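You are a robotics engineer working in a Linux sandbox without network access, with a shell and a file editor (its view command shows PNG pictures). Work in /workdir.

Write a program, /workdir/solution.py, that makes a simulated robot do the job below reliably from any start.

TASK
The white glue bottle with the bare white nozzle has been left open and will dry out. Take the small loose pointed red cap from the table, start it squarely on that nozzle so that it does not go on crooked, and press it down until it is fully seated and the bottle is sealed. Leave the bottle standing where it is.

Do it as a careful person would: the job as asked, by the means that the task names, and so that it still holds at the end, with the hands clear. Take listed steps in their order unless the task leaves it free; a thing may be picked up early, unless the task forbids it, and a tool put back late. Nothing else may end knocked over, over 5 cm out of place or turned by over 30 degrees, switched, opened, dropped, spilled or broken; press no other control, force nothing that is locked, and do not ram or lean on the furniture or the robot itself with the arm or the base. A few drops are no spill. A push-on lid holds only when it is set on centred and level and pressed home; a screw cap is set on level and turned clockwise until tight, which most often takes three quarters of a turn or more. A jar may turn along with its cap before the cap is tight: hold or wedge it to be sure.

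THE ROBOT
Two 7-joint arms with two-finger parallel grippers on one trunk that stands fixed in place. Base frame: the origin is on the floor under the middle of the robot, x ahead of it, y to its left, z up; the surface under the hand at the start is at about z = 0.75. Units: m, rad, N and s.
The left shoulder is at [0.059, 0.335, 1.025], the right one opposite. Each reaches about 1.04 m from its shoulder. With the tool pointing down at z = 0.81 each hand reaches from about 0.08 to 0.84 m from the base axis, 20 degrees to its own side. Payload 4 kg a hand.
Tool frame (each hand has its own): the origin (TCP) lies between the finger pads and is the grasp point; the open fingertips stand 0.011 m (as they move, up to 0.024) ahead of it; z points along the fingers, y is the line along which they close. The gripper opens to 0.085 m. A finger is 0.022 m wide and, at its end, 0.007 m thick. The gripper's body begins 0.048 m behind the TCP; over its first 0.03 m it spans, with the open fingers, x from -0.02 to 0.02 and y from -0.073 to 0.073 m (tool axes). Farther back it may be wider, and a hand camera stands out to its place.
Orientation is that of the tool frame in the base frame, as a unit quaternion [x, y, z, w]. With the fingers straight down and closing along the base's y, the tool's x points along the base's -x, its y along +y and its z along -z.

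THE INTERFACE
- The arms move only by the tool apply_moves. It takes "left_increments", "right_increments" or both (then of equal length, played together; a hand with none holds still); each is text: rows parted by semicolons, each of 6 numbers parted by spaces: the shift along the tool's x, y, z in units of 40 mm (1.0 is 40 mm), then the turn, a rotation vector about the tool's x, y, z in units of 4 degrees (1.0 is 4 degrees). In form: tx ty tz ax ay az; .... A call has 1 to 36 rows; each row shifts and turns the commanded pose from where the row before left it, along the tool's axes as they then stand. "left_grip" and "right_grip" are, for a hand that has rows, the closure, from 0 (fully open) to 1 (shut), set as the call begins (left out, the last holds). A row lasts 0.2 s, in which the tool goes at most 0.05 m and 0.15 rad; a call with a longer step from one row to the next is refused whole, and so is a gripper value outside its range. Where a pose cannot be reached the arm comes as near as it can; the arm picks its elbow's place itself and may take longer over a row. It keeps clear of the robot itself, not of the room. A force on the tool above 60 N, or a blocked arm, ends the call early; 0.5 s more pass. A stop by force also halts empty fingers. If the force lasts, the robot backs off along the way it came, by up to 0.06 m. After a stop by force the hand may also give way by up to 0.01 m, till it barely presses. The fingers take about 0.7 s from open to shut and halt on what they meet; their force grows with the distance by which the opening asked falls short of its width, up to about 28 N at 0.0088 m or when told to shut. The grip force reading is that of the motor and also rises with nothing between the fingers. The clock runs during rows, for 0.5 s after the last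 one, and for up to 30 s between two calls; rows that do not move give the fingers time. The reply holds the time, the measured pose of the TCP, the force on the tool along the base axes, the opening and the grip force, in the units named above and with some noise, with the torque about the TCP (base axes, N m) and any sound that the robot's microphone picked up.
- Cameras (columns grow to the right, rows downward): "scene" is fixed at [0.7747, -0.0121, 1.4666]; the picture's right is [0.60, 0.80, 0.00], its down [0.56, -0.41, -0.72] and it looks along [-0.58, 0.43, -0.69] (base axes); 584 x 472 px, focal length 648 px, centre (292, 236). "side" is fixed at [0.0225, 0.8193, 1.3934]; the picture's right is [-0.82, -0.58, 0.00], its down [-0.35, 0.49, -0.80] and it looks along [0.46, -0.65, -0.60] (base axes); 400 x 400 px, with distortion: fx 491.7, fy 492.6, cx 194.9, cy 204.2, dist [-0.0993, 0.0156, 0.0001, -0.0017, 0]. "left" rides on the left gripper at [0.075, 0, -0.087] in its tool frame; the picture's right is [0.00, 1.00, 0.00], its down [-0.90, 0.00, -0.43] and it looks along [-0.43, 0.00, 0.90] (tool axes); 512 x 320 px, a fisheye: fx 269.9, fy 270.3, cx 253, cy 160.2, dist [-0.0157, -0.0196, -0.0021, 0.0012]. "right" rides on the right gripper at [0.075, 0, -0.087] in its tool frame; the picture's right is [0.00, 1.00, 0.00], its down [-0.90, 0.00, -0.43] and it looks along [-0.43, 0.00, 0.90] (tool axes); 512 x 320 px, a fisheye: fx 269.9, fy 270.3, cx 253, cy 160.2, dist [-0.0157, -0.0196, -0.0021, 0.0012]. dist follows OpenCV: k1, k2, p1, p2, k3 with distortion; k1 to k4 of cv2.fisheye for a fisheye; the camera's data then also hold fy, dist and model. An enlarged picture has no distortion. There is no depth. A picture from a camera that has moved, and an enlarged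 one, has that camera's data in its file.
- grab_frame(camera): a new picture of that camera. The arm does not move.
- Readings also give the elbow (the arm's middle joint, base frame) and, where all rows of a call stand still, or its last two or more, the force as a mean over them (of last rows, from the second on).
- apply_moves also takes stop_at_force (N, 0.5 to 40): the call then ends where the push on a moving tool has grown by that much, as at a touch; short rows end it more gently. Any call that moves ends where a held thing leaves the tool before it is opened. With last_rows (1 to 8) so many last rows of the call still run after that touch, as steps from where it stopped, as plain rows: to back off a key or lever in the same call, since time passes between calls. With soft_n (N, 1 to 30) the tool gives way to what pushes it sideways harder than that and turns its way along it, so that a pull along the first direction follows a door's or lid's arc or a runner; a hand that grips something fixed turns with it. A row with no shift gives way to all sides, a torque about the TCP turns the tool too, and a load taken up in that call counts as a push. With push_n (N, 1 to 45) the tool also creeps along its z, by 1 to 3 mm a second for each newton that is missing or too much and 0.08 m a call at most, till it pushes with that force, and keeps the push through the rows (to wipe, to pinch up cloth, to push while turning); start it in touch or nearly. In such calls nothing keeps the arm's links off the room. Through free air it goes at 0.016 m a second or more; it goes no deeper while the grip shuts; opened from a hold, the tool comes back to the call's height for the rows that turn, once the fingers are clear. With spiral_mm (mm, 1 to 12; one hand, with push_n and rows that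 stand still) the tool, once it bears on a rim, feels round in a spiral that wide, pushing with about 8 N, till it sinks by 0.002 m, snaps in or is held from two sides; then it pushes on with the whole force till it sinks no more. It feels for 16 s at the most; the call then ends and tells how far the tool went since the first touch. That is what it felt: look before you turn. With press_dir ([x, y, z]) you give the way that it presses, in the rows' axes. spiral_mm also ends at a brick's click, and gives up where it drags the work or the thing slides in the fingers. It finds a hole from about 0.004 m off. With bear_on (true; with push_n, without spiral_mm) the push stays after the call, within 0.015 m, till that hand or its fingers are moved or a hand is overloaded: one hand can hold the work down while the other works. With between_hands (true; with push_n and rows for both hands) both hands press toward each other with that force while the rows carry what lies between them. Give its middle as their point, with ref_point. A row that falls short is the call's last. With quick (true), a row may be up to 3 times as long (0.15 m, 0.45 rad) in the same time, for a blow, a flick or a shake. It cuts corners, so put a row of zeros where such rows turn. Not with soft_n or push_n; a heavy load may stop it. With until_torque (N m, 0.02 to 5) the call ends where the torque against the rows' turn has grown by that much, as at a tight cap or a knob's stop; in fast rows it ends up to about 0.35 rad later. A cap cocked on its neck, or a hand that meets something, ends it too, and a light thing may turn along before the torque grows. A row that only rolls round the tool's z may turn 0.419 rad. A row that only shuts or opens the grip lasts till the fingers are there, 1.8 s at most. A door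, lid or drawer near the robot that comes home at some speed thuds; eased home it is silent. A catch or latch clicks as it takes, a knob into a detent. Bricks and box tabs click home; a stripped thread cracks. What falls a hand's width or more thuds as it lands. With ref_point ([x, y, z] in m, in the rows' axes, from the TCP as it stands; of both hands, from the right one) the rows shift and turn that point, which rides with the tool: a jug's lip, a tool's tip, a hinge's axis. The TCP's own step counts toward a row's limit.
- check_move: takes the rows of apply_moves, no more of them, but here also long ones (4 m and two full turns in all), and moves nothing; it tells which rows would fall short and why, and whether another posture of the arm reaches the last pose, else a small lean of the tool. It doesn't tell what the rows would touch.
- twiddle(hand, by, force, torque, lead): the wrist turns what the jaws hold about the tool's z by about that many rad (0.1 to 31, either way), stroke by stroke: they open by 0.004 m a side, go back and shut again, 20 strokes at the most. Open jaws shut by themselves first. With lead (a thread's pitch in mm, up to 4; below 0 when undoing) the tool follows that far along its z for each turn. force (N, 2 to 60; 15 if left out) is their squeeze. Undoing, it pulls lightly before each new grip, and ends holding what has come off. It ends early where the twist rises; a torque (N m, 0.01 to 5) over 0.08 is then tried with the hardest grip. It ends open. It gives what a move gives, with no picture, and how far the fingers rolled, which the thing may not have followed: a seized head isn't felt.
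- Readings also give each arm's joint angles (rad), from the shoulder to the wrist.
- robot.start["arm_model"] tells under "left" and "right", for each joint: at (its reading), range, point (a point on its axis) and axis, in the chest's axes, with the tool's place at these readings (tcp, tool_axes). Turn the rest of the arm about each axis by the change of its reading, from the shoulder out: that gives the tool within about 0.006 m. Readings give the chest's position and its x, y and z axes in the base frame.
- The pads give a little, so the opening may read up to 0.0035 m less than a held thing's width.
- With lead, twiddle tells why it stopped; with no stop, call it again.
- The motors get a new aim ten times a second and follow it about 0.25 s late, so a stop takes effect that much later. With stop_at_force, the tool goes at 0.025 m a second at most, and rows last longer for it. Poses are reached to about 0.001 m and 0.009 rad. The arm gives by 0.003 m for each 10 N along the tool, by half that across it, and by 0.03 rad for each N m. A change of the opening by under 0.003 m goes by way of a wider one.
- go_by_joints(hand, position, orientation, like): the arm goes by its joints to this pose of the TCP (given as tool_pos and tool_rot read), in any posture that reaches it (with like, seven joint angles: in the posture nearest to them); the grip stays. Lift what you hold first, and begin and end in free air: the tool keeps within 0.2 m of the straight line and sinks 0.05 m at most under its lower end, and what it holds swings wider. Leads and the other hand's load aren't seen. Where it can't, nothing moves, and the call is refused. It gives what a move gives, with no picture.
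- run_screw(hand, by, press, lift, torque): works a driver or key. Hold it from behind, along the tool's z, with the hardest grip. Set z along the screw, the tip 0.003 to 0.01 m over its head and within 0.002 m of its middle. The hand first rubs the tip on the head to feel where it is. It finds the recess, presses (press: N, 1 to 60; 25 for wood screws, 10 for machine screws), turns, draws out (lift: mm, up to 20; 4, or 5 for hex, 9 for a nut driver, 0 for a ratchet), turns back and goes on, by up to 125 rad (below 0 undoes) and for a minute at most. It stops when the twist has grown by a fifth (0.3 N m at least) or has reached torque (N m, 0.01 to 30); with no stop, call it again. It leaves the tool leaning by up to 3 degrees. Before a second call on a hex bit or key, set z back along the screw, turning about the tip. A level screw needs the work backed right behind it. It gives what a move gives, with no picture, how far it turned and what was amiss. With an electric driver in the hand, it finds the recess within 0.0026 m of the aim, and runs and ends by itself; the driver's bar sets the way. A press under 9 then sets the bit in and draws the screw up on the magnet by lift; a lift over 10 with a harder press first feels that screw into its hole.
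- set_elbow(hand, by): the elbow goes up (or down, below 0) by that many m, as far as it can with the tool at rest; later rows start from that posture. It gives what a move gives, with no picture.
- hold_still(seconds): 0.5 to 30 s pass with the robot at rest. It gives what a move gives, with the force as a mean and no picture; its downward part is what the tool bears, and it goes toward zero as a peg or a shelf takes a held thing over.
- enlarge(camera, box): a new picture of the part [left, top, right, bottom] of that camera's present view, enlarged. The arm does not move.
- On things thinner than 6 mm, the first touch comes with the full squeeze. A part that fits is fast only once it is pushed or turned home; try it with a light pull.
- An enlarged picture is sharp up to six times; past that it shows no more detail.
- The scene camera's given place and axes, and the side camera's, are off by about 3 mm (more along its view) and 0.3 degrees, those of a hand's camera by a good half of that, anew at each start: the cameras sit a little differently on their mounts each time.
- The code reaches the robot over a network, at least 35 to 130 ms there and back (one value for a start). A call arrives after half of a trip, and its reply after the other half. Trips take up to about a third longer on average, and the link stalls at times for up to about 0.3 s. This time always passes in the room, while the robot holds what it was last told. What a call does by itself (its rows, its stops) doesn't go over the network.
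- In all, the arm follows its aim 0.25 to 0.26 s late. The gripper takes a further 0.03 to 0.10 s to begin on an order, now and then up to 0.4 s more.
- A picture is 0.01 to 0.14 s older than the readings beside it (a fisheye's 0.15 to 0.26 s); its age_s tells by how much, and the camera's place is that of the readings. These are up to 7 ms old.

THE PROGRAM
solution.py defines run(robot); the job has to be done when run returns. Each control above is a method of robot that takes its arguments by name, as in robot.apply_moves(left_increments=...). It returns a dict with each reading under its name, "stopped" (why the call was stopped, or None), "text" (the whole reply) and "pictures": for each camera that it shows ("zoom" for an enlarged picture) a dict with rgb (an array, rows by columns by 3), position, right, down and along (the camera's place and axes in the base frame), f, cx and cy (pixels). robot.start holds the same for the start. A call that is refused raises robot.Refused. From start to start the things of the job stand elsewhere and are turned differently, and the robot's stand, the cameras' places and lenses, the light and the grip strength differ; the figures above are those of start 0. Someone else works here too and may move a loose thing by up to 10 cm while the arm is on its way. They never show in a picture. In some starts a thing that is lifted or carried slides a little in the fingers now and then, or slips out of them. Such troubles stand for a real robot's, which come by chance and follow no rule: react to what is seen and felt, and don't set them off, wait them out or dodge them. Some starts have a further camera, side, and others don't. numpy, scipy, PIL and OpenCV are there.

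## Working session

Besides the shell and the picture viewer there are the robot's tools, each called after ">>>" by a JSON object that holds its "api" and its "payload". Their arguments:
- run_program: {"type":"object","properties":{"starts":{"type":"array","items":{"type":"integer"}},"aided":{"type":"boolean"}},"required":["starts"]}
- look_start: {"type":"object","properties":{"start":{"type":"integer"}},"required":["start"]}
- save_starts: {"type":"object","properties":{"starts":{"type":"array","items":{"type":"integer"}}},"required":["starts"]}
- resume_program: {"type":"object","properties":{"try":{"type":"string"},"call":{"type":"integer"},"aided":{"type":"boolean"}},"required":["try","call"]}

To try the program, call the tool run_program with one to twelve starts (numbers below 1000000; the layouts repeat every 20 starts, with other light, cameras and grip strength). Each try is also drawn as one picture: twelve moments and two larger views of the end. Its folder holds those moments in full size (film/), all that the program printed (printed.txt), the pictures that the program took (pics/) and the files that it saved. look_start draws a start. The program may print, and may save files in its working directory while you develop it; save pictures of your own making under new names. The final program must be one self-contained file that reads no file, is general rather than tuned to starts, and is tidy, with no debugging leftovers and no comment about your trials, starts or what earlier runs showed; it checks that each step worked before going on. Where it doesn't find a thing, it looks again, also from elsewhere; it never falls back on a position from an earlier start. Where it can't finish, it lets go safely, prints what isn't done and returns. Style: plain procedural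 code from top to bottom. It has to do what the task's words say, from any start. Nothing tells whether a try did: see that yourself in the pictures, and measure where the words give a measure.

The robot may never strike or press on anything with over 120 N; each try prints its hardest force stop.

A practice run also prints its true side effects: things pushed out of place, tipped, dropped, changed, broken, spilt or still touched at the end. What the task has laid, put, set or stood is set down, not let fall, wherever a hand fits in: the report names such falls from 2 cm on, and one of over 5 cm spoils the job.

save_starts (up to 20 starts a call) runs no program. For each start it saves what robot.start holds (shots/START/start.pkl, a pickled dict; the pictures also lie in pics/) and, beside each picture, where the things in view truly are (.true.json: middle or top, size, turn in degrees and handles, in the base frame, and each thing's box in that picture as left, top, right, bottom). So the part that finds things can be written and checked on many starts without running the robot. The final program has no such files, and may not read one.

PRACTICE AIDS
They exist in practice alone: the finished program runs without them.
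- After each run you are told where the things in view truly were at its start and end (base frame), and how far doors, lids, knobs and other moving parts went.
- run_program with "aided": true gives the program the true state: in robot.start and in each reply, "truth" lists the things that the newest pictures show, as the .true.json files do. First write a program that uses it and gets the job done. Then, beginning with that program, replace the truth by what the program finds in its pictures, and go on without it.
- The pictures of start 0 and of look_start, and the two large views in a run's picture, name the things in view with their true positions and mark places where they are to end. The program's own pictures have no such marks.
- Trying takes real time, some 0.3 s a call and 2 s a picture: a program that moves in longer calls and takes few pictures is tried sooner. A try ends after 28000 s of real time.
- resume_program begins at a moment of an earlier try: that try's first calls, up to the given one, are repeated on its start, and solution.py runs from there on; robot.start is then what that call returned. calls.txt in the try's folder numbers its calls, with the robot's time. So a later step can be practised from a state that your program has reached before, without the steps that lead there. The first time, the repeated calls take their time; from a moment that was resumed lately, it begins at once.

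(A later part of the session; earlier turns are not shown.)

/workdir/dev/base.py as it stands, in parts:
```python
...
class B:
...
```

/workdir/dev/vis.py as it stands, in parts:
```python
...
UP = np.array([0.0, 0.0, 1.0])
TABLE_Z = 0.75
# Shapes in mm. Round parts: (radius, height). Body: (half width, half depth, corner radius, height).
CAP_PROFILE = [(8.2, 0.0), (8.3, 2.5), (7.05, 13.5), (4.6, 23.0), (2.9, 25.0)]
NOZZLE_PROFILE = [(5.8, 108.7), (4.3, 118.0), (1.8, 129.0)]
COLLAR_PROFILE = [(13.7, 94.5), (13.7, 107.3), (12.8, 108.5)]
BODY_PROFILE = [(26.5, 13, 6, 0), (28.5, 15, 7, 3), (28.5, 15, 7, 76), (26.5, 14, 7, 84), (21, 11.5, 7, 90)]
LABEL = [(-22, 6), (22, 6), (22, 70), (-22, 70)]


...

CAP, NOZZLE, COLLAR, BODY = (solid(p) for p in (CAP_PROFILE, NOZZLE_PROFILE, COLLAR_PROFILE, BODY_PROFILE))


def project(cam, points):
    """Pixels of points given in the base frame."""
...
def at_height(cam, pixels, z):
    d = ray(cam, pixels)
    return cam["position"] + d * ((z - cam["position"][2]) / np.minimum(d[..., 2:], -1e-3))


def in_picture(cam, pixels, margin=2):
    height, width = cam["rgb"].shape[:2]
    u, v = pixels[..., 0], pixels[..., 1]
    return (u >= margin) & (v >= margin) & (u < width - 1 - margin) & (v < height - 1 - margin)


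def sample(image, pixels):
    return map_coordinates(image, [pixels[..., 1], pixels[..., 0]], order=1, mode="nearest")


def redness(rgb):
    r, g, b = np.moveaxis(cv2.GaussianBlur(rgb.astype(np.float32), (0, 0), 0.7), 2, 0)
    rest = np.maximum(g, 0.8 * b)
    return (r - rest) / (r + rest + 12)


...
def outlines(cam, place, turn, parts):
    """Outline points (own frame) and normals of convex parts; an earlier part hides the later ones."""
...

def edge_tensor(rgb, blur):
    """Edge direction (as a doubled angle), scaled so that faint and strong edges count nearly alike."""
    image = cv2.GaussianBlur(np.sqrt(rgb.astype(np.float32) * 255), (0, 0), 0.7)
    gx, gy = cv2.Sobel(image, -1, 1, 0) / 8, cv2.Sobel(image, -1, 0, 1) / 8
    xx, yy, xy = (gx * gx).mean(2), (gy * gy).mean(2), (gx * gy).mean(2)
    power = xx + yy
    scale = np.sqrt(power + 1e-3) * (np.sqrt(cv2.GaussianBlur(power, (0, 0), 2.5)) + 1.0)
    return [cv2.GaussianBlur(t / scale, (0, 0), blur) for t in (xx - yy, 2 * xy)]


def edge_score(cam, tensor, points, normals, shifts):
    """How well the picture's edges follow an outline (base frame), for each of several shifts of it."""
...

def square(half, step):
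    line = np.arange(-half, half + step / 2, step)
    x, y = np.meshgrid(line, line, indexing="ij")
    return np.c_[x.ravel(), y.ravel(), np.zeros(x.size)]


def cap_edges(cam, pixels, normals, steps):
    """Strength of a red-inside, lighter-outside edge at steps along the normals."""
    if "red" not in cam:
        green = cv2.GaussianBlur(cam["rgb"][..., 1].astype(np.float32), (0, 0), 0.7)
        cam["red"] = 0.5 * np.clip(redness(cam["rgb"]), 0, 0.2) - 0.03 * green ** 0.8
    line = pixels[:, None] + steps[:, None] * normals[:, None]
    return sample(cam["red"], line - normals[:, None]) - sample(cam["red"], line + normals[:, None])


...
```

View /tmp/a.png

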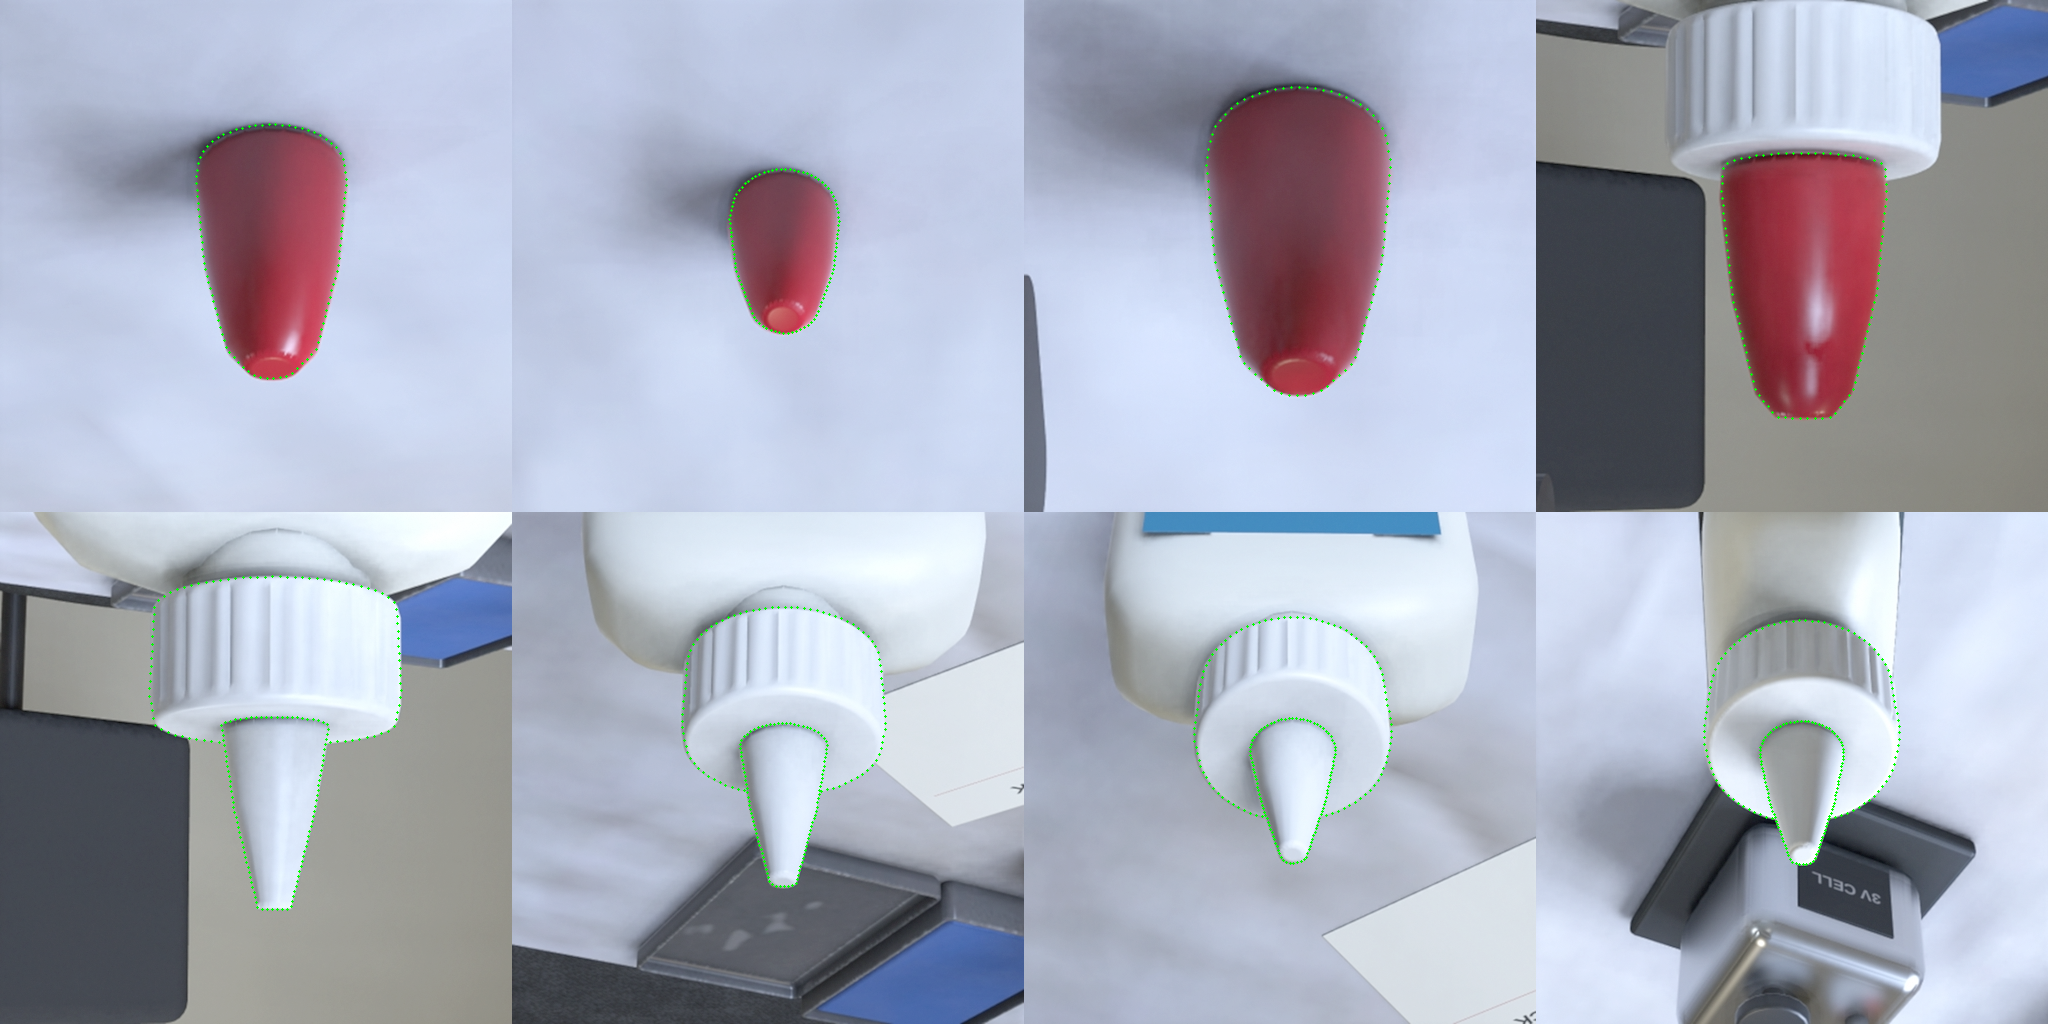

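>>> {"api": "save_starts", "payload": {"starts": [20,21,22,23,24,25,26,27,28,29,30,31,32,33,34,35,36,37,38,39]}}

```text
shots/20: start.pkl, pics/000_scene.true.json, pics/000_right.true.json, pics/000_left.true.json, pics/000_side.true.json
shots/21: start.pkl, pics/000_scene.true.json, pics/000_right.true.json, pics/000_left.true.json, pics/000_side.true.json
shots/22: start.pkl, pics/000_scene.true.json, pics/000_right.true.json, pics/000_left.true.json, pics/000_side.true.json
shots/23: start.pkl, pics/000_scene.true.json, pics/000_right.true.json, pics/000_left.true.json, pics/000_side.true.json
shots/24: start.pkl, pics/000_scene.true.json, pics/000_right.true.json, pics/000_left.true.json, pics/000_side.true.json
shots/25: start.pkl, pics/000_scene.true.json, pics/000_right.true.json, pics/000_left.true.json, pics/000_side.true.json
shots/26: start.pkl, pics/000_scene.true.json, pics/000_right.true.json, pics/000_left.true.json, pics/000_side.true.json
shots/27: start.pkl, pics/000_scene.true.json, pics/000_right.true.json, pics/000_left.true.json, pics/000_side.true.json
shots/28: start.pkl, pics/000_scene.true.json, pics/000_right.true.json, pics/000_left.true.json, pics/000_side.true.json
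shots/29: start.pkl, pics/000_scene.true.json, pics/000_right.true.json, pics/000_left.true.json, pics/000_side.true.json
shots/30: start.pkl, pics/000_scene.true.json, pics/000_right.true.json, pics/000_left.true.json, pics/000_side.true.json
shots/31: start.pkl, pics/000_scene.true.json, pics/000_right.true.json, pics/000_left.true.json, pics/000_side.true.json
shots/32: start.pkl, pics/000_scene.true.json, pics/000_right.true.json, pics/000_left.true.json, pics/000_side.true.json
shots/33: start.pkl, pics/000_scene.true.json, pics/000_right.true.json, pics/000_left.true.json, pics/000_side.true.json
shots/34: start.pkl, pics/000_scene.true.json, pics/000_right.true.json, pics/000_left.true.json, pics/000_side.true.json
shots/35: start.pkl, pics/000_scene.true.json, pics/000_right.true.json, pics/000_left.true.json, pics/000_side.true.json
shots/36: start.pkl, pics/000_scene.true.json, pics/000_right.true.json, pics/000_left.true.json, pics/000_side.true.json
shots/37: start.pkl, pics/000_scene.true.json, pics/000_right.true.json, pics/000_left.true.json, pics/000_side.true.json
shots/38: start.pkl, pics/000_scene.true.json, pics/000_right.true.json, pics/000_left.true.json, pics/000_side.true.json
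shots/39: start.pkl, pics/000_scene.true.json, pics/000_right.true.json, pics/000_left.true.json, pics/000_side.true.json
```

>>> {"api": "save_starts", "payload": {"starts": [40,41,42,43,44,45,46,47,48,49,50,51,52,53,54,55,56,57,58,59]}}

```text
shots/40: start.pkl, pics/000_scene.true.json, pics/000_right.true.json, pics/000_left.true.json, pics/000_side.true.json
shots/41: start.pkl, pics/000_scene.true.json, pics/000_right.true.json, pics/000_left.true.json, pics/000_side.true.json
shots/42: start.pkl, pics/000_scene.true.json, pics/000_right.true.json, pics/000_left.true.json, pics/000_side.true.json
shots/43: start.pkl, pics/000_scene.true.json, pics/000_right.true.json, pics/000_left.true.json, pics/000_side.true.json
shots/44: start.pkl, pics/000_scene.true.json, pics/000_right.true.json, pics/000_left.true.json, pics/000_side.true.json
shots/45: start.pkl, pics/000_scene.true.json, pics/000_right.true.json, pics/000_left.true.json, pics/000_side.true.json
shots/46: start.pkl, pics/000_scene.true.json, pics/000_right.true.json, pics/000_left.true.json, pics/000_side.true.json
shots/47: start.pkl, pics/000_scene.true.json, pics/000_right.true.json, pics/000_left.true.json, pics/000_side.true.json
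shots/48: start.pkl, pics/000_scene.true.json, pics/000_right.true.json, pics/000_left.true.json, pics/000_side.true.json
shots/49: start.pkl, pics/000_scene.true.json, pics/000_right.true.json, pics/000_left.true.json, pics/000_side.true.json
shots/50: start.pkl, pics/000_scene.true.json, pics/000_right.true.json, pics/000_left.true.json, pics/000_side.true.json
shots/51: start.pkl, pics/000_scene.true.json, pics/000_right.true.json, pics/000_left.true.json, pics/000_side.true.json
shots/52: start.pkl, pics/000_scene.true.json, pics/000_right.true.json, pics/000_left.true.json, pics/000_side.true.json
shots/53: start.pkl, pics/000_scene.true.json, pics/000_right.true.json, pics/000_left.true.json, pics/000_side.true.json
shots/54: start.pkl, pics/000_scene.true.json, pics/000_right.true.json, pics/000_left.true.json, pics/000_side.true.json
shots/55: start.pkl, pics/000_scene.true.json, pics/000_right.true.json, pics/000_left.true.json, pics/000_side.true.json
shots/56: start.pkl, pics/000_scene.true.json, pics/000_right.true.json, pics/000_left.true.json, pics/000_side.true.json
shots/57: start.pkl, pics/000_scene.true.json, pics/000_right.true.json, pics/000_left.true.json, pics/000_side.true.json
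shots/58: start.pkl, pics/000_scene.true.json, pics/000_right.true.json, pics/000_left.true.json, pics/000_side.true.json
shots/59: start.pkl, pics/000_scene.true.json, pics/000_right.true.json, pics/000_left.true.json, pics/000_side.true.json
```

```bash
cd /workdir; python3 - <<'E'
s=open('dev/vis.py').read()
s=s.replace("[(8.2, 0.0), (8.3, 2.5), (7.05, 13.5), (4.6, 23.0), (2.9, 25.0)]","[(8.1, 0.0), (8.3, 2.2), (7.2, 12.7), (4.85, 22.3), (2.7, 25.0)]")
s=s.replace("[(5.8, 108.7), (4.3, 118.0), (1.8, 129.0)]","[(5.9, 108.5), (4.4, 117.8), (1.8, 128.6)]")
s=s.replace("[(13.7, 94.5), (13.7, 107.3), (12.8, 108.5)]","[(13.4, 95.5), (13.9, 105.1), (13.2, 108.4)]")
s=s.replace("LABEL = [(-22, 6), (22, 6), (22, 70), (-22, 70)]\n","")
s+='''

def yawed(yaw):
    return Rot.from_rotvec([0, 0, yaw])


def bottle_candidates(views, count=5):
    """Places and turns on the table where the views' edges best follow a standing bottle's outline."""
    step, tile, corner = 0.003, 25, np.array([0.15, -0.65, TABLE_Z])
    tiles = (11, 21)
    yaws = np.arange(12) * np.pi / 12
    shifts = square(step * (tile - 1) / 2, step)
    total = np.zeros((len(yaws), tiles[0] * tile, tiles[1] * tile), np.float32)
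    for cam in views:
        tensor = edge_tensor(cam["rgb"], 0.8)
        light = cv2.blur(cam["rgb"].min(2), (5, 5)).astype(np.float32)
        light = np.clip(light / np.percentile(light, 90) / 0.35, 0, 1)
        score = np.zeros_like(total)
        for i, j in np.ndindex(tiles):
            middle = corner + step * np.array([i * tile + tile // 2, j * tile + tile // 2, 0])
            inner = project(cam, middle + shifts[:, None] + np.outer([0.03, 0.08, 0.1], UP))
            likely = (sample(light, inner) * in_picture(cam, inner, 0)).mean(1)
            if likely.max() < 0.6:
                continue
            for k, yaw in enumerate(yaws):
                points, normals = outlines(cam, middle, yawed(yaw), [(NOZZLE, 12), (COLLAR, 20), (BODY, 48)])
                match = edge_score(cam, tensor, middle + yawed(yaw).apply(points), normals, shifts)
                score[k, i * tile:(i + 1) * tile, j * tile:(j + 1) * tile] = (match * likely).reshape(tile, tile)
        total += np.maximum(maximum_filter(score, (1, 3, 3)) - 0.1, 0) ** 1.5
    best = total.max(0)
    peaks = np.argwhere((best == maximum_filter(best, 15)) & (best > 0))
    found = []
    for i, j in sorted(peaks.tolist(), key=lambda ij: -best[ij[0], ij[1]]):
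        place = corner + step * np.array([i, j, 0])
        if len(found) < count and all(np.linalg.norm(place - other) > 0.02 for other, _, _ in found):
            found.append((place, yaws[total[:, i, j].argmax()], float(best[i, j])))
    return found


def red_blobs(cam):
    """Red patches of a picture: (pixels, mean lightness around the patch)."""
    count, labels, stats, _ = cv2.connectedComponentsWithStats((redness(cam["rgb"]) > 0.22).astype(np.uint8))
    light = cam["rgb"].min(2).astype(np.float32)
    light /= np.percentile(light, 90)
    blobs = []
    for i in np.flatnonzero(stats[:, cv2.CC_STAT_AREA] >= 8):
        if i == 0:
            continue
        x, y, w, h, area = stats[i]
        pad = int(0.6 * np.sqrt(area)) + 3
        window = np.s_[max(y - pad, 0):y + h + pad, max(x - pad, 0):x + w + pad]
        mask = labels[window] == i
        gap = cv2.distanceTransform((~mask).astype(np.uint8), cv2.DIST_L2, 3)
        ring = light[window][(gap > pad / 2) & (gap <= pad)]
        if len(ring):
            blobs.append((np.argwhere(mask)[:, ::-1] + [window[1].start, window[0].start], float((ring > 0.4).mean())))
    return blobs


def cap_candidates(views):
    """Middles of red things of the cap's size that lie on the light table, the likeliest first."""
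    sightings = []
    for cam in views:
        for pixels, on_table in red_blobs(cam):
            place = at_height(cam, pixels.mean(0), TABLE_Z + 0.01)
            if not (0.1 < place[0] < 1.1 and -0.75 < place[1] < 1.0):
                continue
            size = len(pixels) / cv2.contourArea(cv2.convexHull(
                project(cam, place - 0.01 * UP + CAP).astype(np.float32)))
            if 0.25 < size < 2.0 and on_table > 0.25:
                sightings.append((place, on_table ** 2 * np.exp(-2 * np.log(size) ** 2)))
    found = []
    while sightings:
        seed = max(sightings, key=lambda s: s[1])[0]
        near = [s for s in sightings if np.linalg.norm(s[0] - seed) < 0.025]
        sightings = [s for s in sightings if np.linalg.norm(s[0] - seed) >= 0.025]
        weights = [s[1] for s in near]
        found.append((np.average([s[0] for s in near], 0, weights), sum(weights)))
    return sorted(found, key=lambda f: -f[1])
'''
open('dev/vis.py','w').write(s)
E
cat > dev/tcoarse.py <<'E'
import sys,pickle,json,glob,time;sys.path.insert(0,'dev')
from vis import *
def truth(i):
    th={}
    for k in range(i%20,60,20):
      for f in glob.glob(f'shots/{k}/pics/*.true.json'):
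        for t in json.load(open(f))['things']:
            if k==i or t['name'] not in th: th[t['name']]=t
    return th
cams=sys.argv[3].split(',')
for i in range(int(sys.argv[1]),int(sys.argv[2])):
    s=pickle.load(open(f'shots/{i}/start.pkl','rb')); th=truth(i)
    views=[v for k,v in s['pictures'].items() if k in cams]
    t=time.time(); B=bottle_candidates(views); t=time.time()-t; C=cap_candidates(views)
    b=th['spare glue bottle']; c=th.get('spare glue cap',{'centre':[0,0,0]})
    print(i,len(s['pictures']),'%.1fs'%t,b['centre'][:2],[(int(np.linalg.norm((p-b['centre'])[:2])*1000),round(q,2)) for p,y,q in B[:3]],int((np.degrees(B[0][1])-b['yaw']+90)%180-90),'| cap',[(int(np.linalg.norm((p-c['centre'])[:2])*1000),round(float(q),2)) for p,q in C[:3]],flush=True)
E
export OMP_NUM_THREADS=1; python3 dev/tcoarse.py 0 30 scene,left,right > /tmp/o1 & python3 dev/tcoarse.py 30 60 scene,left,right > /tmp/o2; wait; cat /tmp/o1 /tmp/o2
```

```text
Still running in the background as job /tmp/bash_jobs.1000/84188f5c4518 (pid 1869).
```

```bash
cat /tmp/o1 /tmp/o2
```

```text
0 4 24.7s [0.443, 0.293] [(2, 0.72), (411, 0.11), (153, 0.1)] 3 | cap [(4, 1.35)]
1 4 36.3s [0.585, -0.121] [(6, 0.43), (242, 0.14), (548, 0.13)] 2 | cap [(2, 1.61), (283, 0.02)]
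2 4 47.4s [0.44, 0.232] [(4, 0.48), (534, 0.15), (484, 0.13)] 5 | cap [(3, 1.82), (335, 0.23), (244, 0.2)]
3 4 44.1s [0.663, -0.016] [(5, 0.56), (429, 0.16), (445, 0.15)] 2 | cap [(4, 1.29), (291, 0.05)]
4 4 27.0s [0.545, -0.221] [(2, 0.57), (176, 0.12), (262, 0.11)] 8 | cap [(5, 1.01)]
5 4 34.5s [0.675, -0.019] [(6, 0.46), (426, 0.13), (421, 0.11)] -9 | cap [(5, 0.94), (257, 0.05)]
6 4 41.5s [0.621, -0.103] [(4, 0.64), (337, 0.14), (357, 0.14)] -1 | cap [(1, 1.3), (263, 0.24), (308, 0.01)]
7 4 42.1s [0.496, -0.214] [(2, 0.63), (369, 0.14), (196, 0.14)] -2 | cap [(1, 2.27), (229, 0.08), (294, 0.03)]
8 4 27.4s [0.575, -0.189] [(2, 0.54), (311, 0.15), (174, 0.1)] 2 | cap [(2, 1.38), (289, 0.04), (243, 0.01)]
9 4 31.8s [0.499, -0.163] [(4, 0.51), (175, 0.16), (48, 0.14)] -6 | cap [(5, 0.91)]
10 4 40.1s [0.599, 0.131] [(2, 0.54), (55, 0.18), (382, 0.16)] 7 | cap [(1, 0.95), (254, 0.07)]
11 4 48.5s [0.489, -0.1] [(0, 0.56), (488, 0.14), (161, 0.14)] -4 | cap [(2, 1.99)]
12 4 43.5s [0.357, 0.363] [(1, 0.58), (59, 0.16), (44, 0.16)] -7 | cap [(1, 1.48), (257, 0.3)]
13 4 56.4s [0.66, -0.109] [(3, 0.32), (112, 0.19), (75, 0.15)] -4 | cap [(1, 2.31), (246, 0.19), (289, 0.02)]
14 4 56.9s [0.614, -0.144] [(2, 0.49), (288, 0.14), (553, 0.14)] 4 | cap [(1, 1.99)]
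15 4 37.6s [0.486, 0.356] [(3, 0.44), (274, 0.19), (94, 0.18)] 5 | cap [(1, 2.1), (254, 0.03)]
16 4 44.3s [0.569, -0.06] [(2, 0.48), (140, 0.16), (510, 0.15)] 6 | cap [(3, 0.6), (295, 0.03)]
30 4 29.8s [0.599, 0.131] [(4, 0.67), (708, 0.15), (488, 0.14)] 7 | cap [(7, 1.05)]
31 4 35.3s [0.489, -0.1] [(0, 0.52), (221, 0.15), (221, 0.14)] -4 | cap [(1, 1.71), (274, 0.1)]
32 4 33.8s [0.357, 0.363] [(1, 0.58), (65, 0.17), (397, 0.14)] -7 | cap [(2, 2.1)]
33 4 43.8s [0.66, -0.109] [(3, 0.58), (344, 0.14), (132, 0.14)] -4 | cap [(0, 1.73), (234, 0.2), (247, 0.03)]
34 4 33.3s [0.614, -0.144] [(5, 0.38), (403, 0.15), (42, 0.15)] 4 | cap [(4, 1.37), (288, 0.02), (324, 0.02)]
35 4 35.0s [0.486, 0.356] [(3, 0.75), (363, 0.11), (104, 0.11)] 5 | cap [(3, 1.97), (343, 0.66), (335, 0.08)]
36 4 41.0s [0.569, -0.06] [(1, 0.76), (89, 0.16), (199, 0.14)] 6 | cap [(4, 1.41), (266, 0.06), (252, 0.02)]
37 4 44.1s [0.331, 0.292] [(1, 0.69), (48, 0.2), (51, 0.15)] -7 | cap [(1, 1.65), (285, 0.17), (342, 0.07)]
38 4 35.3s [0.518, -0.074] [(3, 0.5), (196, 0.14), (427, 0.14)] -1 | cap [(3, 1.21), (265, 0.09)]
39 4 29.6s [0.506, 0.282] [(2, 0.72), (363, 0.13), (49, 0.13)] 4 | cap [(3, 2.58), (520, 0.35), (334, 0.26)]
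40 4 42.3s [0.443, 0.293] [(4, 0.69), (407, 0.13), (524, 0.13)] 3 | cap [(2, 1.44), (288, 0.17)]
41 4 41.9s [0.585, -0.121] [(5, 0.48), (237, 0.18), (544, 0.13)] 2 | cap [(3, 2.07), (256, 0.19)]
42 4 39.1s [0.44, 0.232] [(3, 0.62), (87, 0.14), (403, 0.13)] 5 | cap [(3, 1.54), (276, 0.2)]
43 4 48.4s [0.663, -0.016] [(1, 0.31), (400, 0.18), (57, 0.15)] 18 | cap [(4, 1.11), (254, 0.09)]
44 4 56.9s [0.545, -0.221] [(6, 0.54), (172, 0.18), (324, 0.15)] 8 | cap [(2, 1.25), (314, 0.11)]
45 4 42.6s [0.675, -0.019] [(1, 0.62), (167, 0.25), (110, 0.14)] 6 | cap [(2, 1.19), (300, 0.04)]
46 4 50.9s [0.621, -0.103] [(3, 0.6), (321, 0.17), (94, 0.16)] -1 | cap [(0, 1.37), (312, 0.03)]
```

```bash
cd /workdir; kill -- -$(cat /tmp/bash_jobs.1000/84188f5c4518/pid) 2>/dev/null; python3 - <<'E'
s=open('dev/vis.py').read()
i=s.index('def edge_tensor'); j=s.index('def square')
s=s[:i]+s[j:]
i=s.index('def bottle_candidates'); j=s.index('def red_blobs')
s=s[:i]+'''def edge_map(cam, shrink):
    """The view made smaller, with its edge directions (as doubled angles; faint edges count nearly in full)."""
    if ("edges", shrink) not in cam:
        height, width = cam["rgb"].shape[:2]
        rgb = cv2.resize(cam["rgb"][:height - height % shrink, :width - width % shrink], None,
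                         fx=1 / shrink, fy=1 / shrink, interpolation=cv2.INTER_AREA)
        image = cv2.GaussianBlur(np.sqrt(rgb.astype(np.float32) * 255), (0, 0), 0.7)
        gx, gy = cv2.Sobel(image, -1, 1, 0) / 8, cv2.Sobel(image, -1, 0, 1) / 8
        xx, yy, xy = (gx * gx).mean(2), (gy * gy).mean(2), (gx * gy).mean(2)
        scale = np.sqrt(xx + yy + 1e-3) * (np.sqrt(cv2.GaussianBlur(xx + yy, (0, 0), 2.5)) + 1.0)
        light = cv2.blur(rgb.min(2), (5, 5)).astype(np.float32)
        cam["edges", shrink] = {
            **cam, **{key: cam[key] / shrink for key in ("f", "fy", "cx", "cy") if key in cam}, "rgb": rgb,
            "cos": cv2.GaussianBlur((xx - yy) / scale, (0, 0), 0.8),
            "sin": cv2.GaussianBlur(2 * xy / scale, (0, 0), 0.8),
            "light": np.clip(light / (0.35 * np.percentile(light, 90) + 1), 0, 1)}
    return cam["edges", shrink]


def match_bottle(views, middle, half, step, yaws, parts=BOTTLE):
    """Best score, foot and turn of a standing bottle within a square, by how well edges follow its outline."""
    line = np.arange(-half, half + step / 2, step)
    shifts = np.stack([*np.meshgrid(line, line), np.zeros((len(line),) * 2)], -1).reshape(-1, 3)
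    total = np.zeros((len(yaws), len(line), len(line)))
    for view in views:
        size = np.linalg.norm(middle + 0.08 * UP - view["position"]) / view["f"]
        cam = edge_map(view, int(np.clip(round(0.45 * step / size), 1, 8)))
        inner = project(cam, middle + shifts[:, None] + np.outer([0.06, 0.085, 0.1], UP))
        likely = (sample(cam["light"], inner) * in_picture(cam, inner, 0)).mean(1)
        if likely.max() < 0.6:
            continue
        for k, yaw in enumerate(yaws):
            points, normals = outlines(cam, middle, yawed(yaw), parts)
            pixels = np.rint(project(cam, middle + yawed(yaw).apply(points) + shifts[:, None])).astype(int)
            seen = in_picture(cam, pixels)
            u, v = pixels[..., 0] * seen, pixels[..., 1] * seen
            nx, ny = normals.T
            match = cam["cos"][v, u] * (nx * nx - ny * ny) + cam["sin"][v, u] * 2 * nx * ny
            score = ((np.minimum(match, 0.8) * seen).mean(1) * likely).reshape(len(line), -1)
            if len(views) > 1:
                score = 0.2 * score + 0.8 * maximum_filter(score, 3)
            total[k] += np.maximum(score - 0.1, 0) ** 1.5
    k, i = divmod(total.argmax(), len(shifts))
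    return float(total.max()), middle + shifts[i], yaws[k]


def bottle_candidates(views, table_z):
    """Likely (score, foot, turn) of a standing bottle anywhere near the robot, the best first."""
    rough = [match_bottle(views, np.array([x, y, table_z]), 0.042, 0.006, np.arange(6) * np.pi / 6)
             for x in np.arange(0.22, 0.95, 0.09) for y in np.arange(-0.54, 0.82, 0.09)]
    rough.sort(key=lambda r: -r[0])
    fine = [match_bottle(views, foot, 0.012, 0.003, ALL_YAWS) for _, foot, _ in rough[:15]]
    found = []
    for entry in sorted(fine, key=lambda r: -r[0]):
        if all(np.linalg.norm(entry[1] - other[1]) > 0.025 for other in found):
            found.append(entry)
    return found


'''+s[j:]
i=s.index('def square'); j=s.index('def cap_edges')
s=s[:i]+s[j:]
s=s.replace('''BODY_PROFILE))
''','''BODY_PROFILE))
BOTTLE = [(NOZZLE, 10), (COLLAR, 16), (BODY, 40)]
ALL_YAWS = np.arange(12) * np.pi / 12
''')
s=s.replace("def cap_candidates(views):","def cap_candidates(views, table_z):").replace("TABLE_Z + 0.01)","table_z + 0.01)")
open('dev/vis.py','w').write(s)
t=open('dev/tcoarse.py').read().replace('bottle_candidates(views)','bottle_candidates(views,.75)').replace('cap_candidates(views)','cap_candidates(views,.75)').replace('for p,y,q in','for q,p,y in').replace('B[0][1]','B[0][2]')
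t=t.replace("    print(i,","    if np.linalg.norm((B[0][1]-b['centre'])[:2])>.008 or B[0][0]<2.2*B[1][0] or not C or np.linalg.norm((C[0][0]-c['centre'])[:2])>.01 or i%15==0: print(i,")
open('dev/tcoarse.py','w').write(t)
E
export OMP_NUM_THREADS=1; python3 dev/tcoarse.py 0 30 scene,left,right > /tmp/o1 & python3 dev/tcoarse.py 30 60 scene,left,right > /tmp/o2; wait; cat /tmp/o1 /tmp/o2
```

```text
0 4 5.2s [0.443, 0.293] [(2, 0.64), (316, 0.1), (387, 0.09)] 3 | cap [(4, 1.35)]
13 4 8.9s [0.66, -0.109] [(2, 0.27), (114, 0.2), (400, 0.17)] -4 | cap [(1, 2.31), (246, 0.19), (289, 0.02)]
15 4 6.9s [0.486, 0.356] [(2, 0.39), (253, 0.2), (99, 0.17)] 5 | cap [(1, 2.1), (254, 0.03)]
21 4 6.9s [0.585, -0.121] [(2, 0.33), (126, 0.15), (466, 0.12)] 2 | cap [(0, 1.66), (257, 0.28)]
23 4 6.8s [0.663, -0.016] [(6, 0.27), (458, 0.13), (427, 0.12)] 18 | cap [(2, 1.64), (253, 0.1), (298, 0.04)]
28 4 6.7s [0.575, -0.189] [(8, 0.38), (143, 0.15), (313, 0.15)] 2 | cap [(9, 1.19)]
30 4 6.0s [0.599, 0.131] [(2, 0.63), (712, 0.12), (49, 0.11)] 7 | cap [(7, 1.05)]
34 4 5.9s [0.614, -0.144] [(9, 0.35), (402, 0.15), (124, 0.14)] 4 | cap [(4, 1.37), (288, 0.02), (324, 0.02)]
41 4 6.9s [0.585, -0.121] [(10, 0.43), (235, 0.19), (112, 0.15)] 2 | cap [(3, 2.07), (256, 0.19)]
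43 4 7.3s [0.663, -0.016] [(4, 0.27), (395, 0.18), (67, 0.13)] 18 | cap [(4, 1.11), (254, 0.09)]
45 4 7.6s [0.675, -0.019] [(2, 0.47), (166, 0.25), (193, 0.17)] 6 | cap [(2, 1.19), (300, 0.04)]
48 4 7.8s [0.575, -0.189] [(3, 0.38), (279, 0.16), (257, 0.14)] 2 | cap [(10, 0.5), (225, 0.03)]
53 4 7.4s [0.66, -0.109] [(4, 0.3), (81, 0.16), (409, 0.15)] -4 | cap [(5, 1.41), (227, 0.07)]
```

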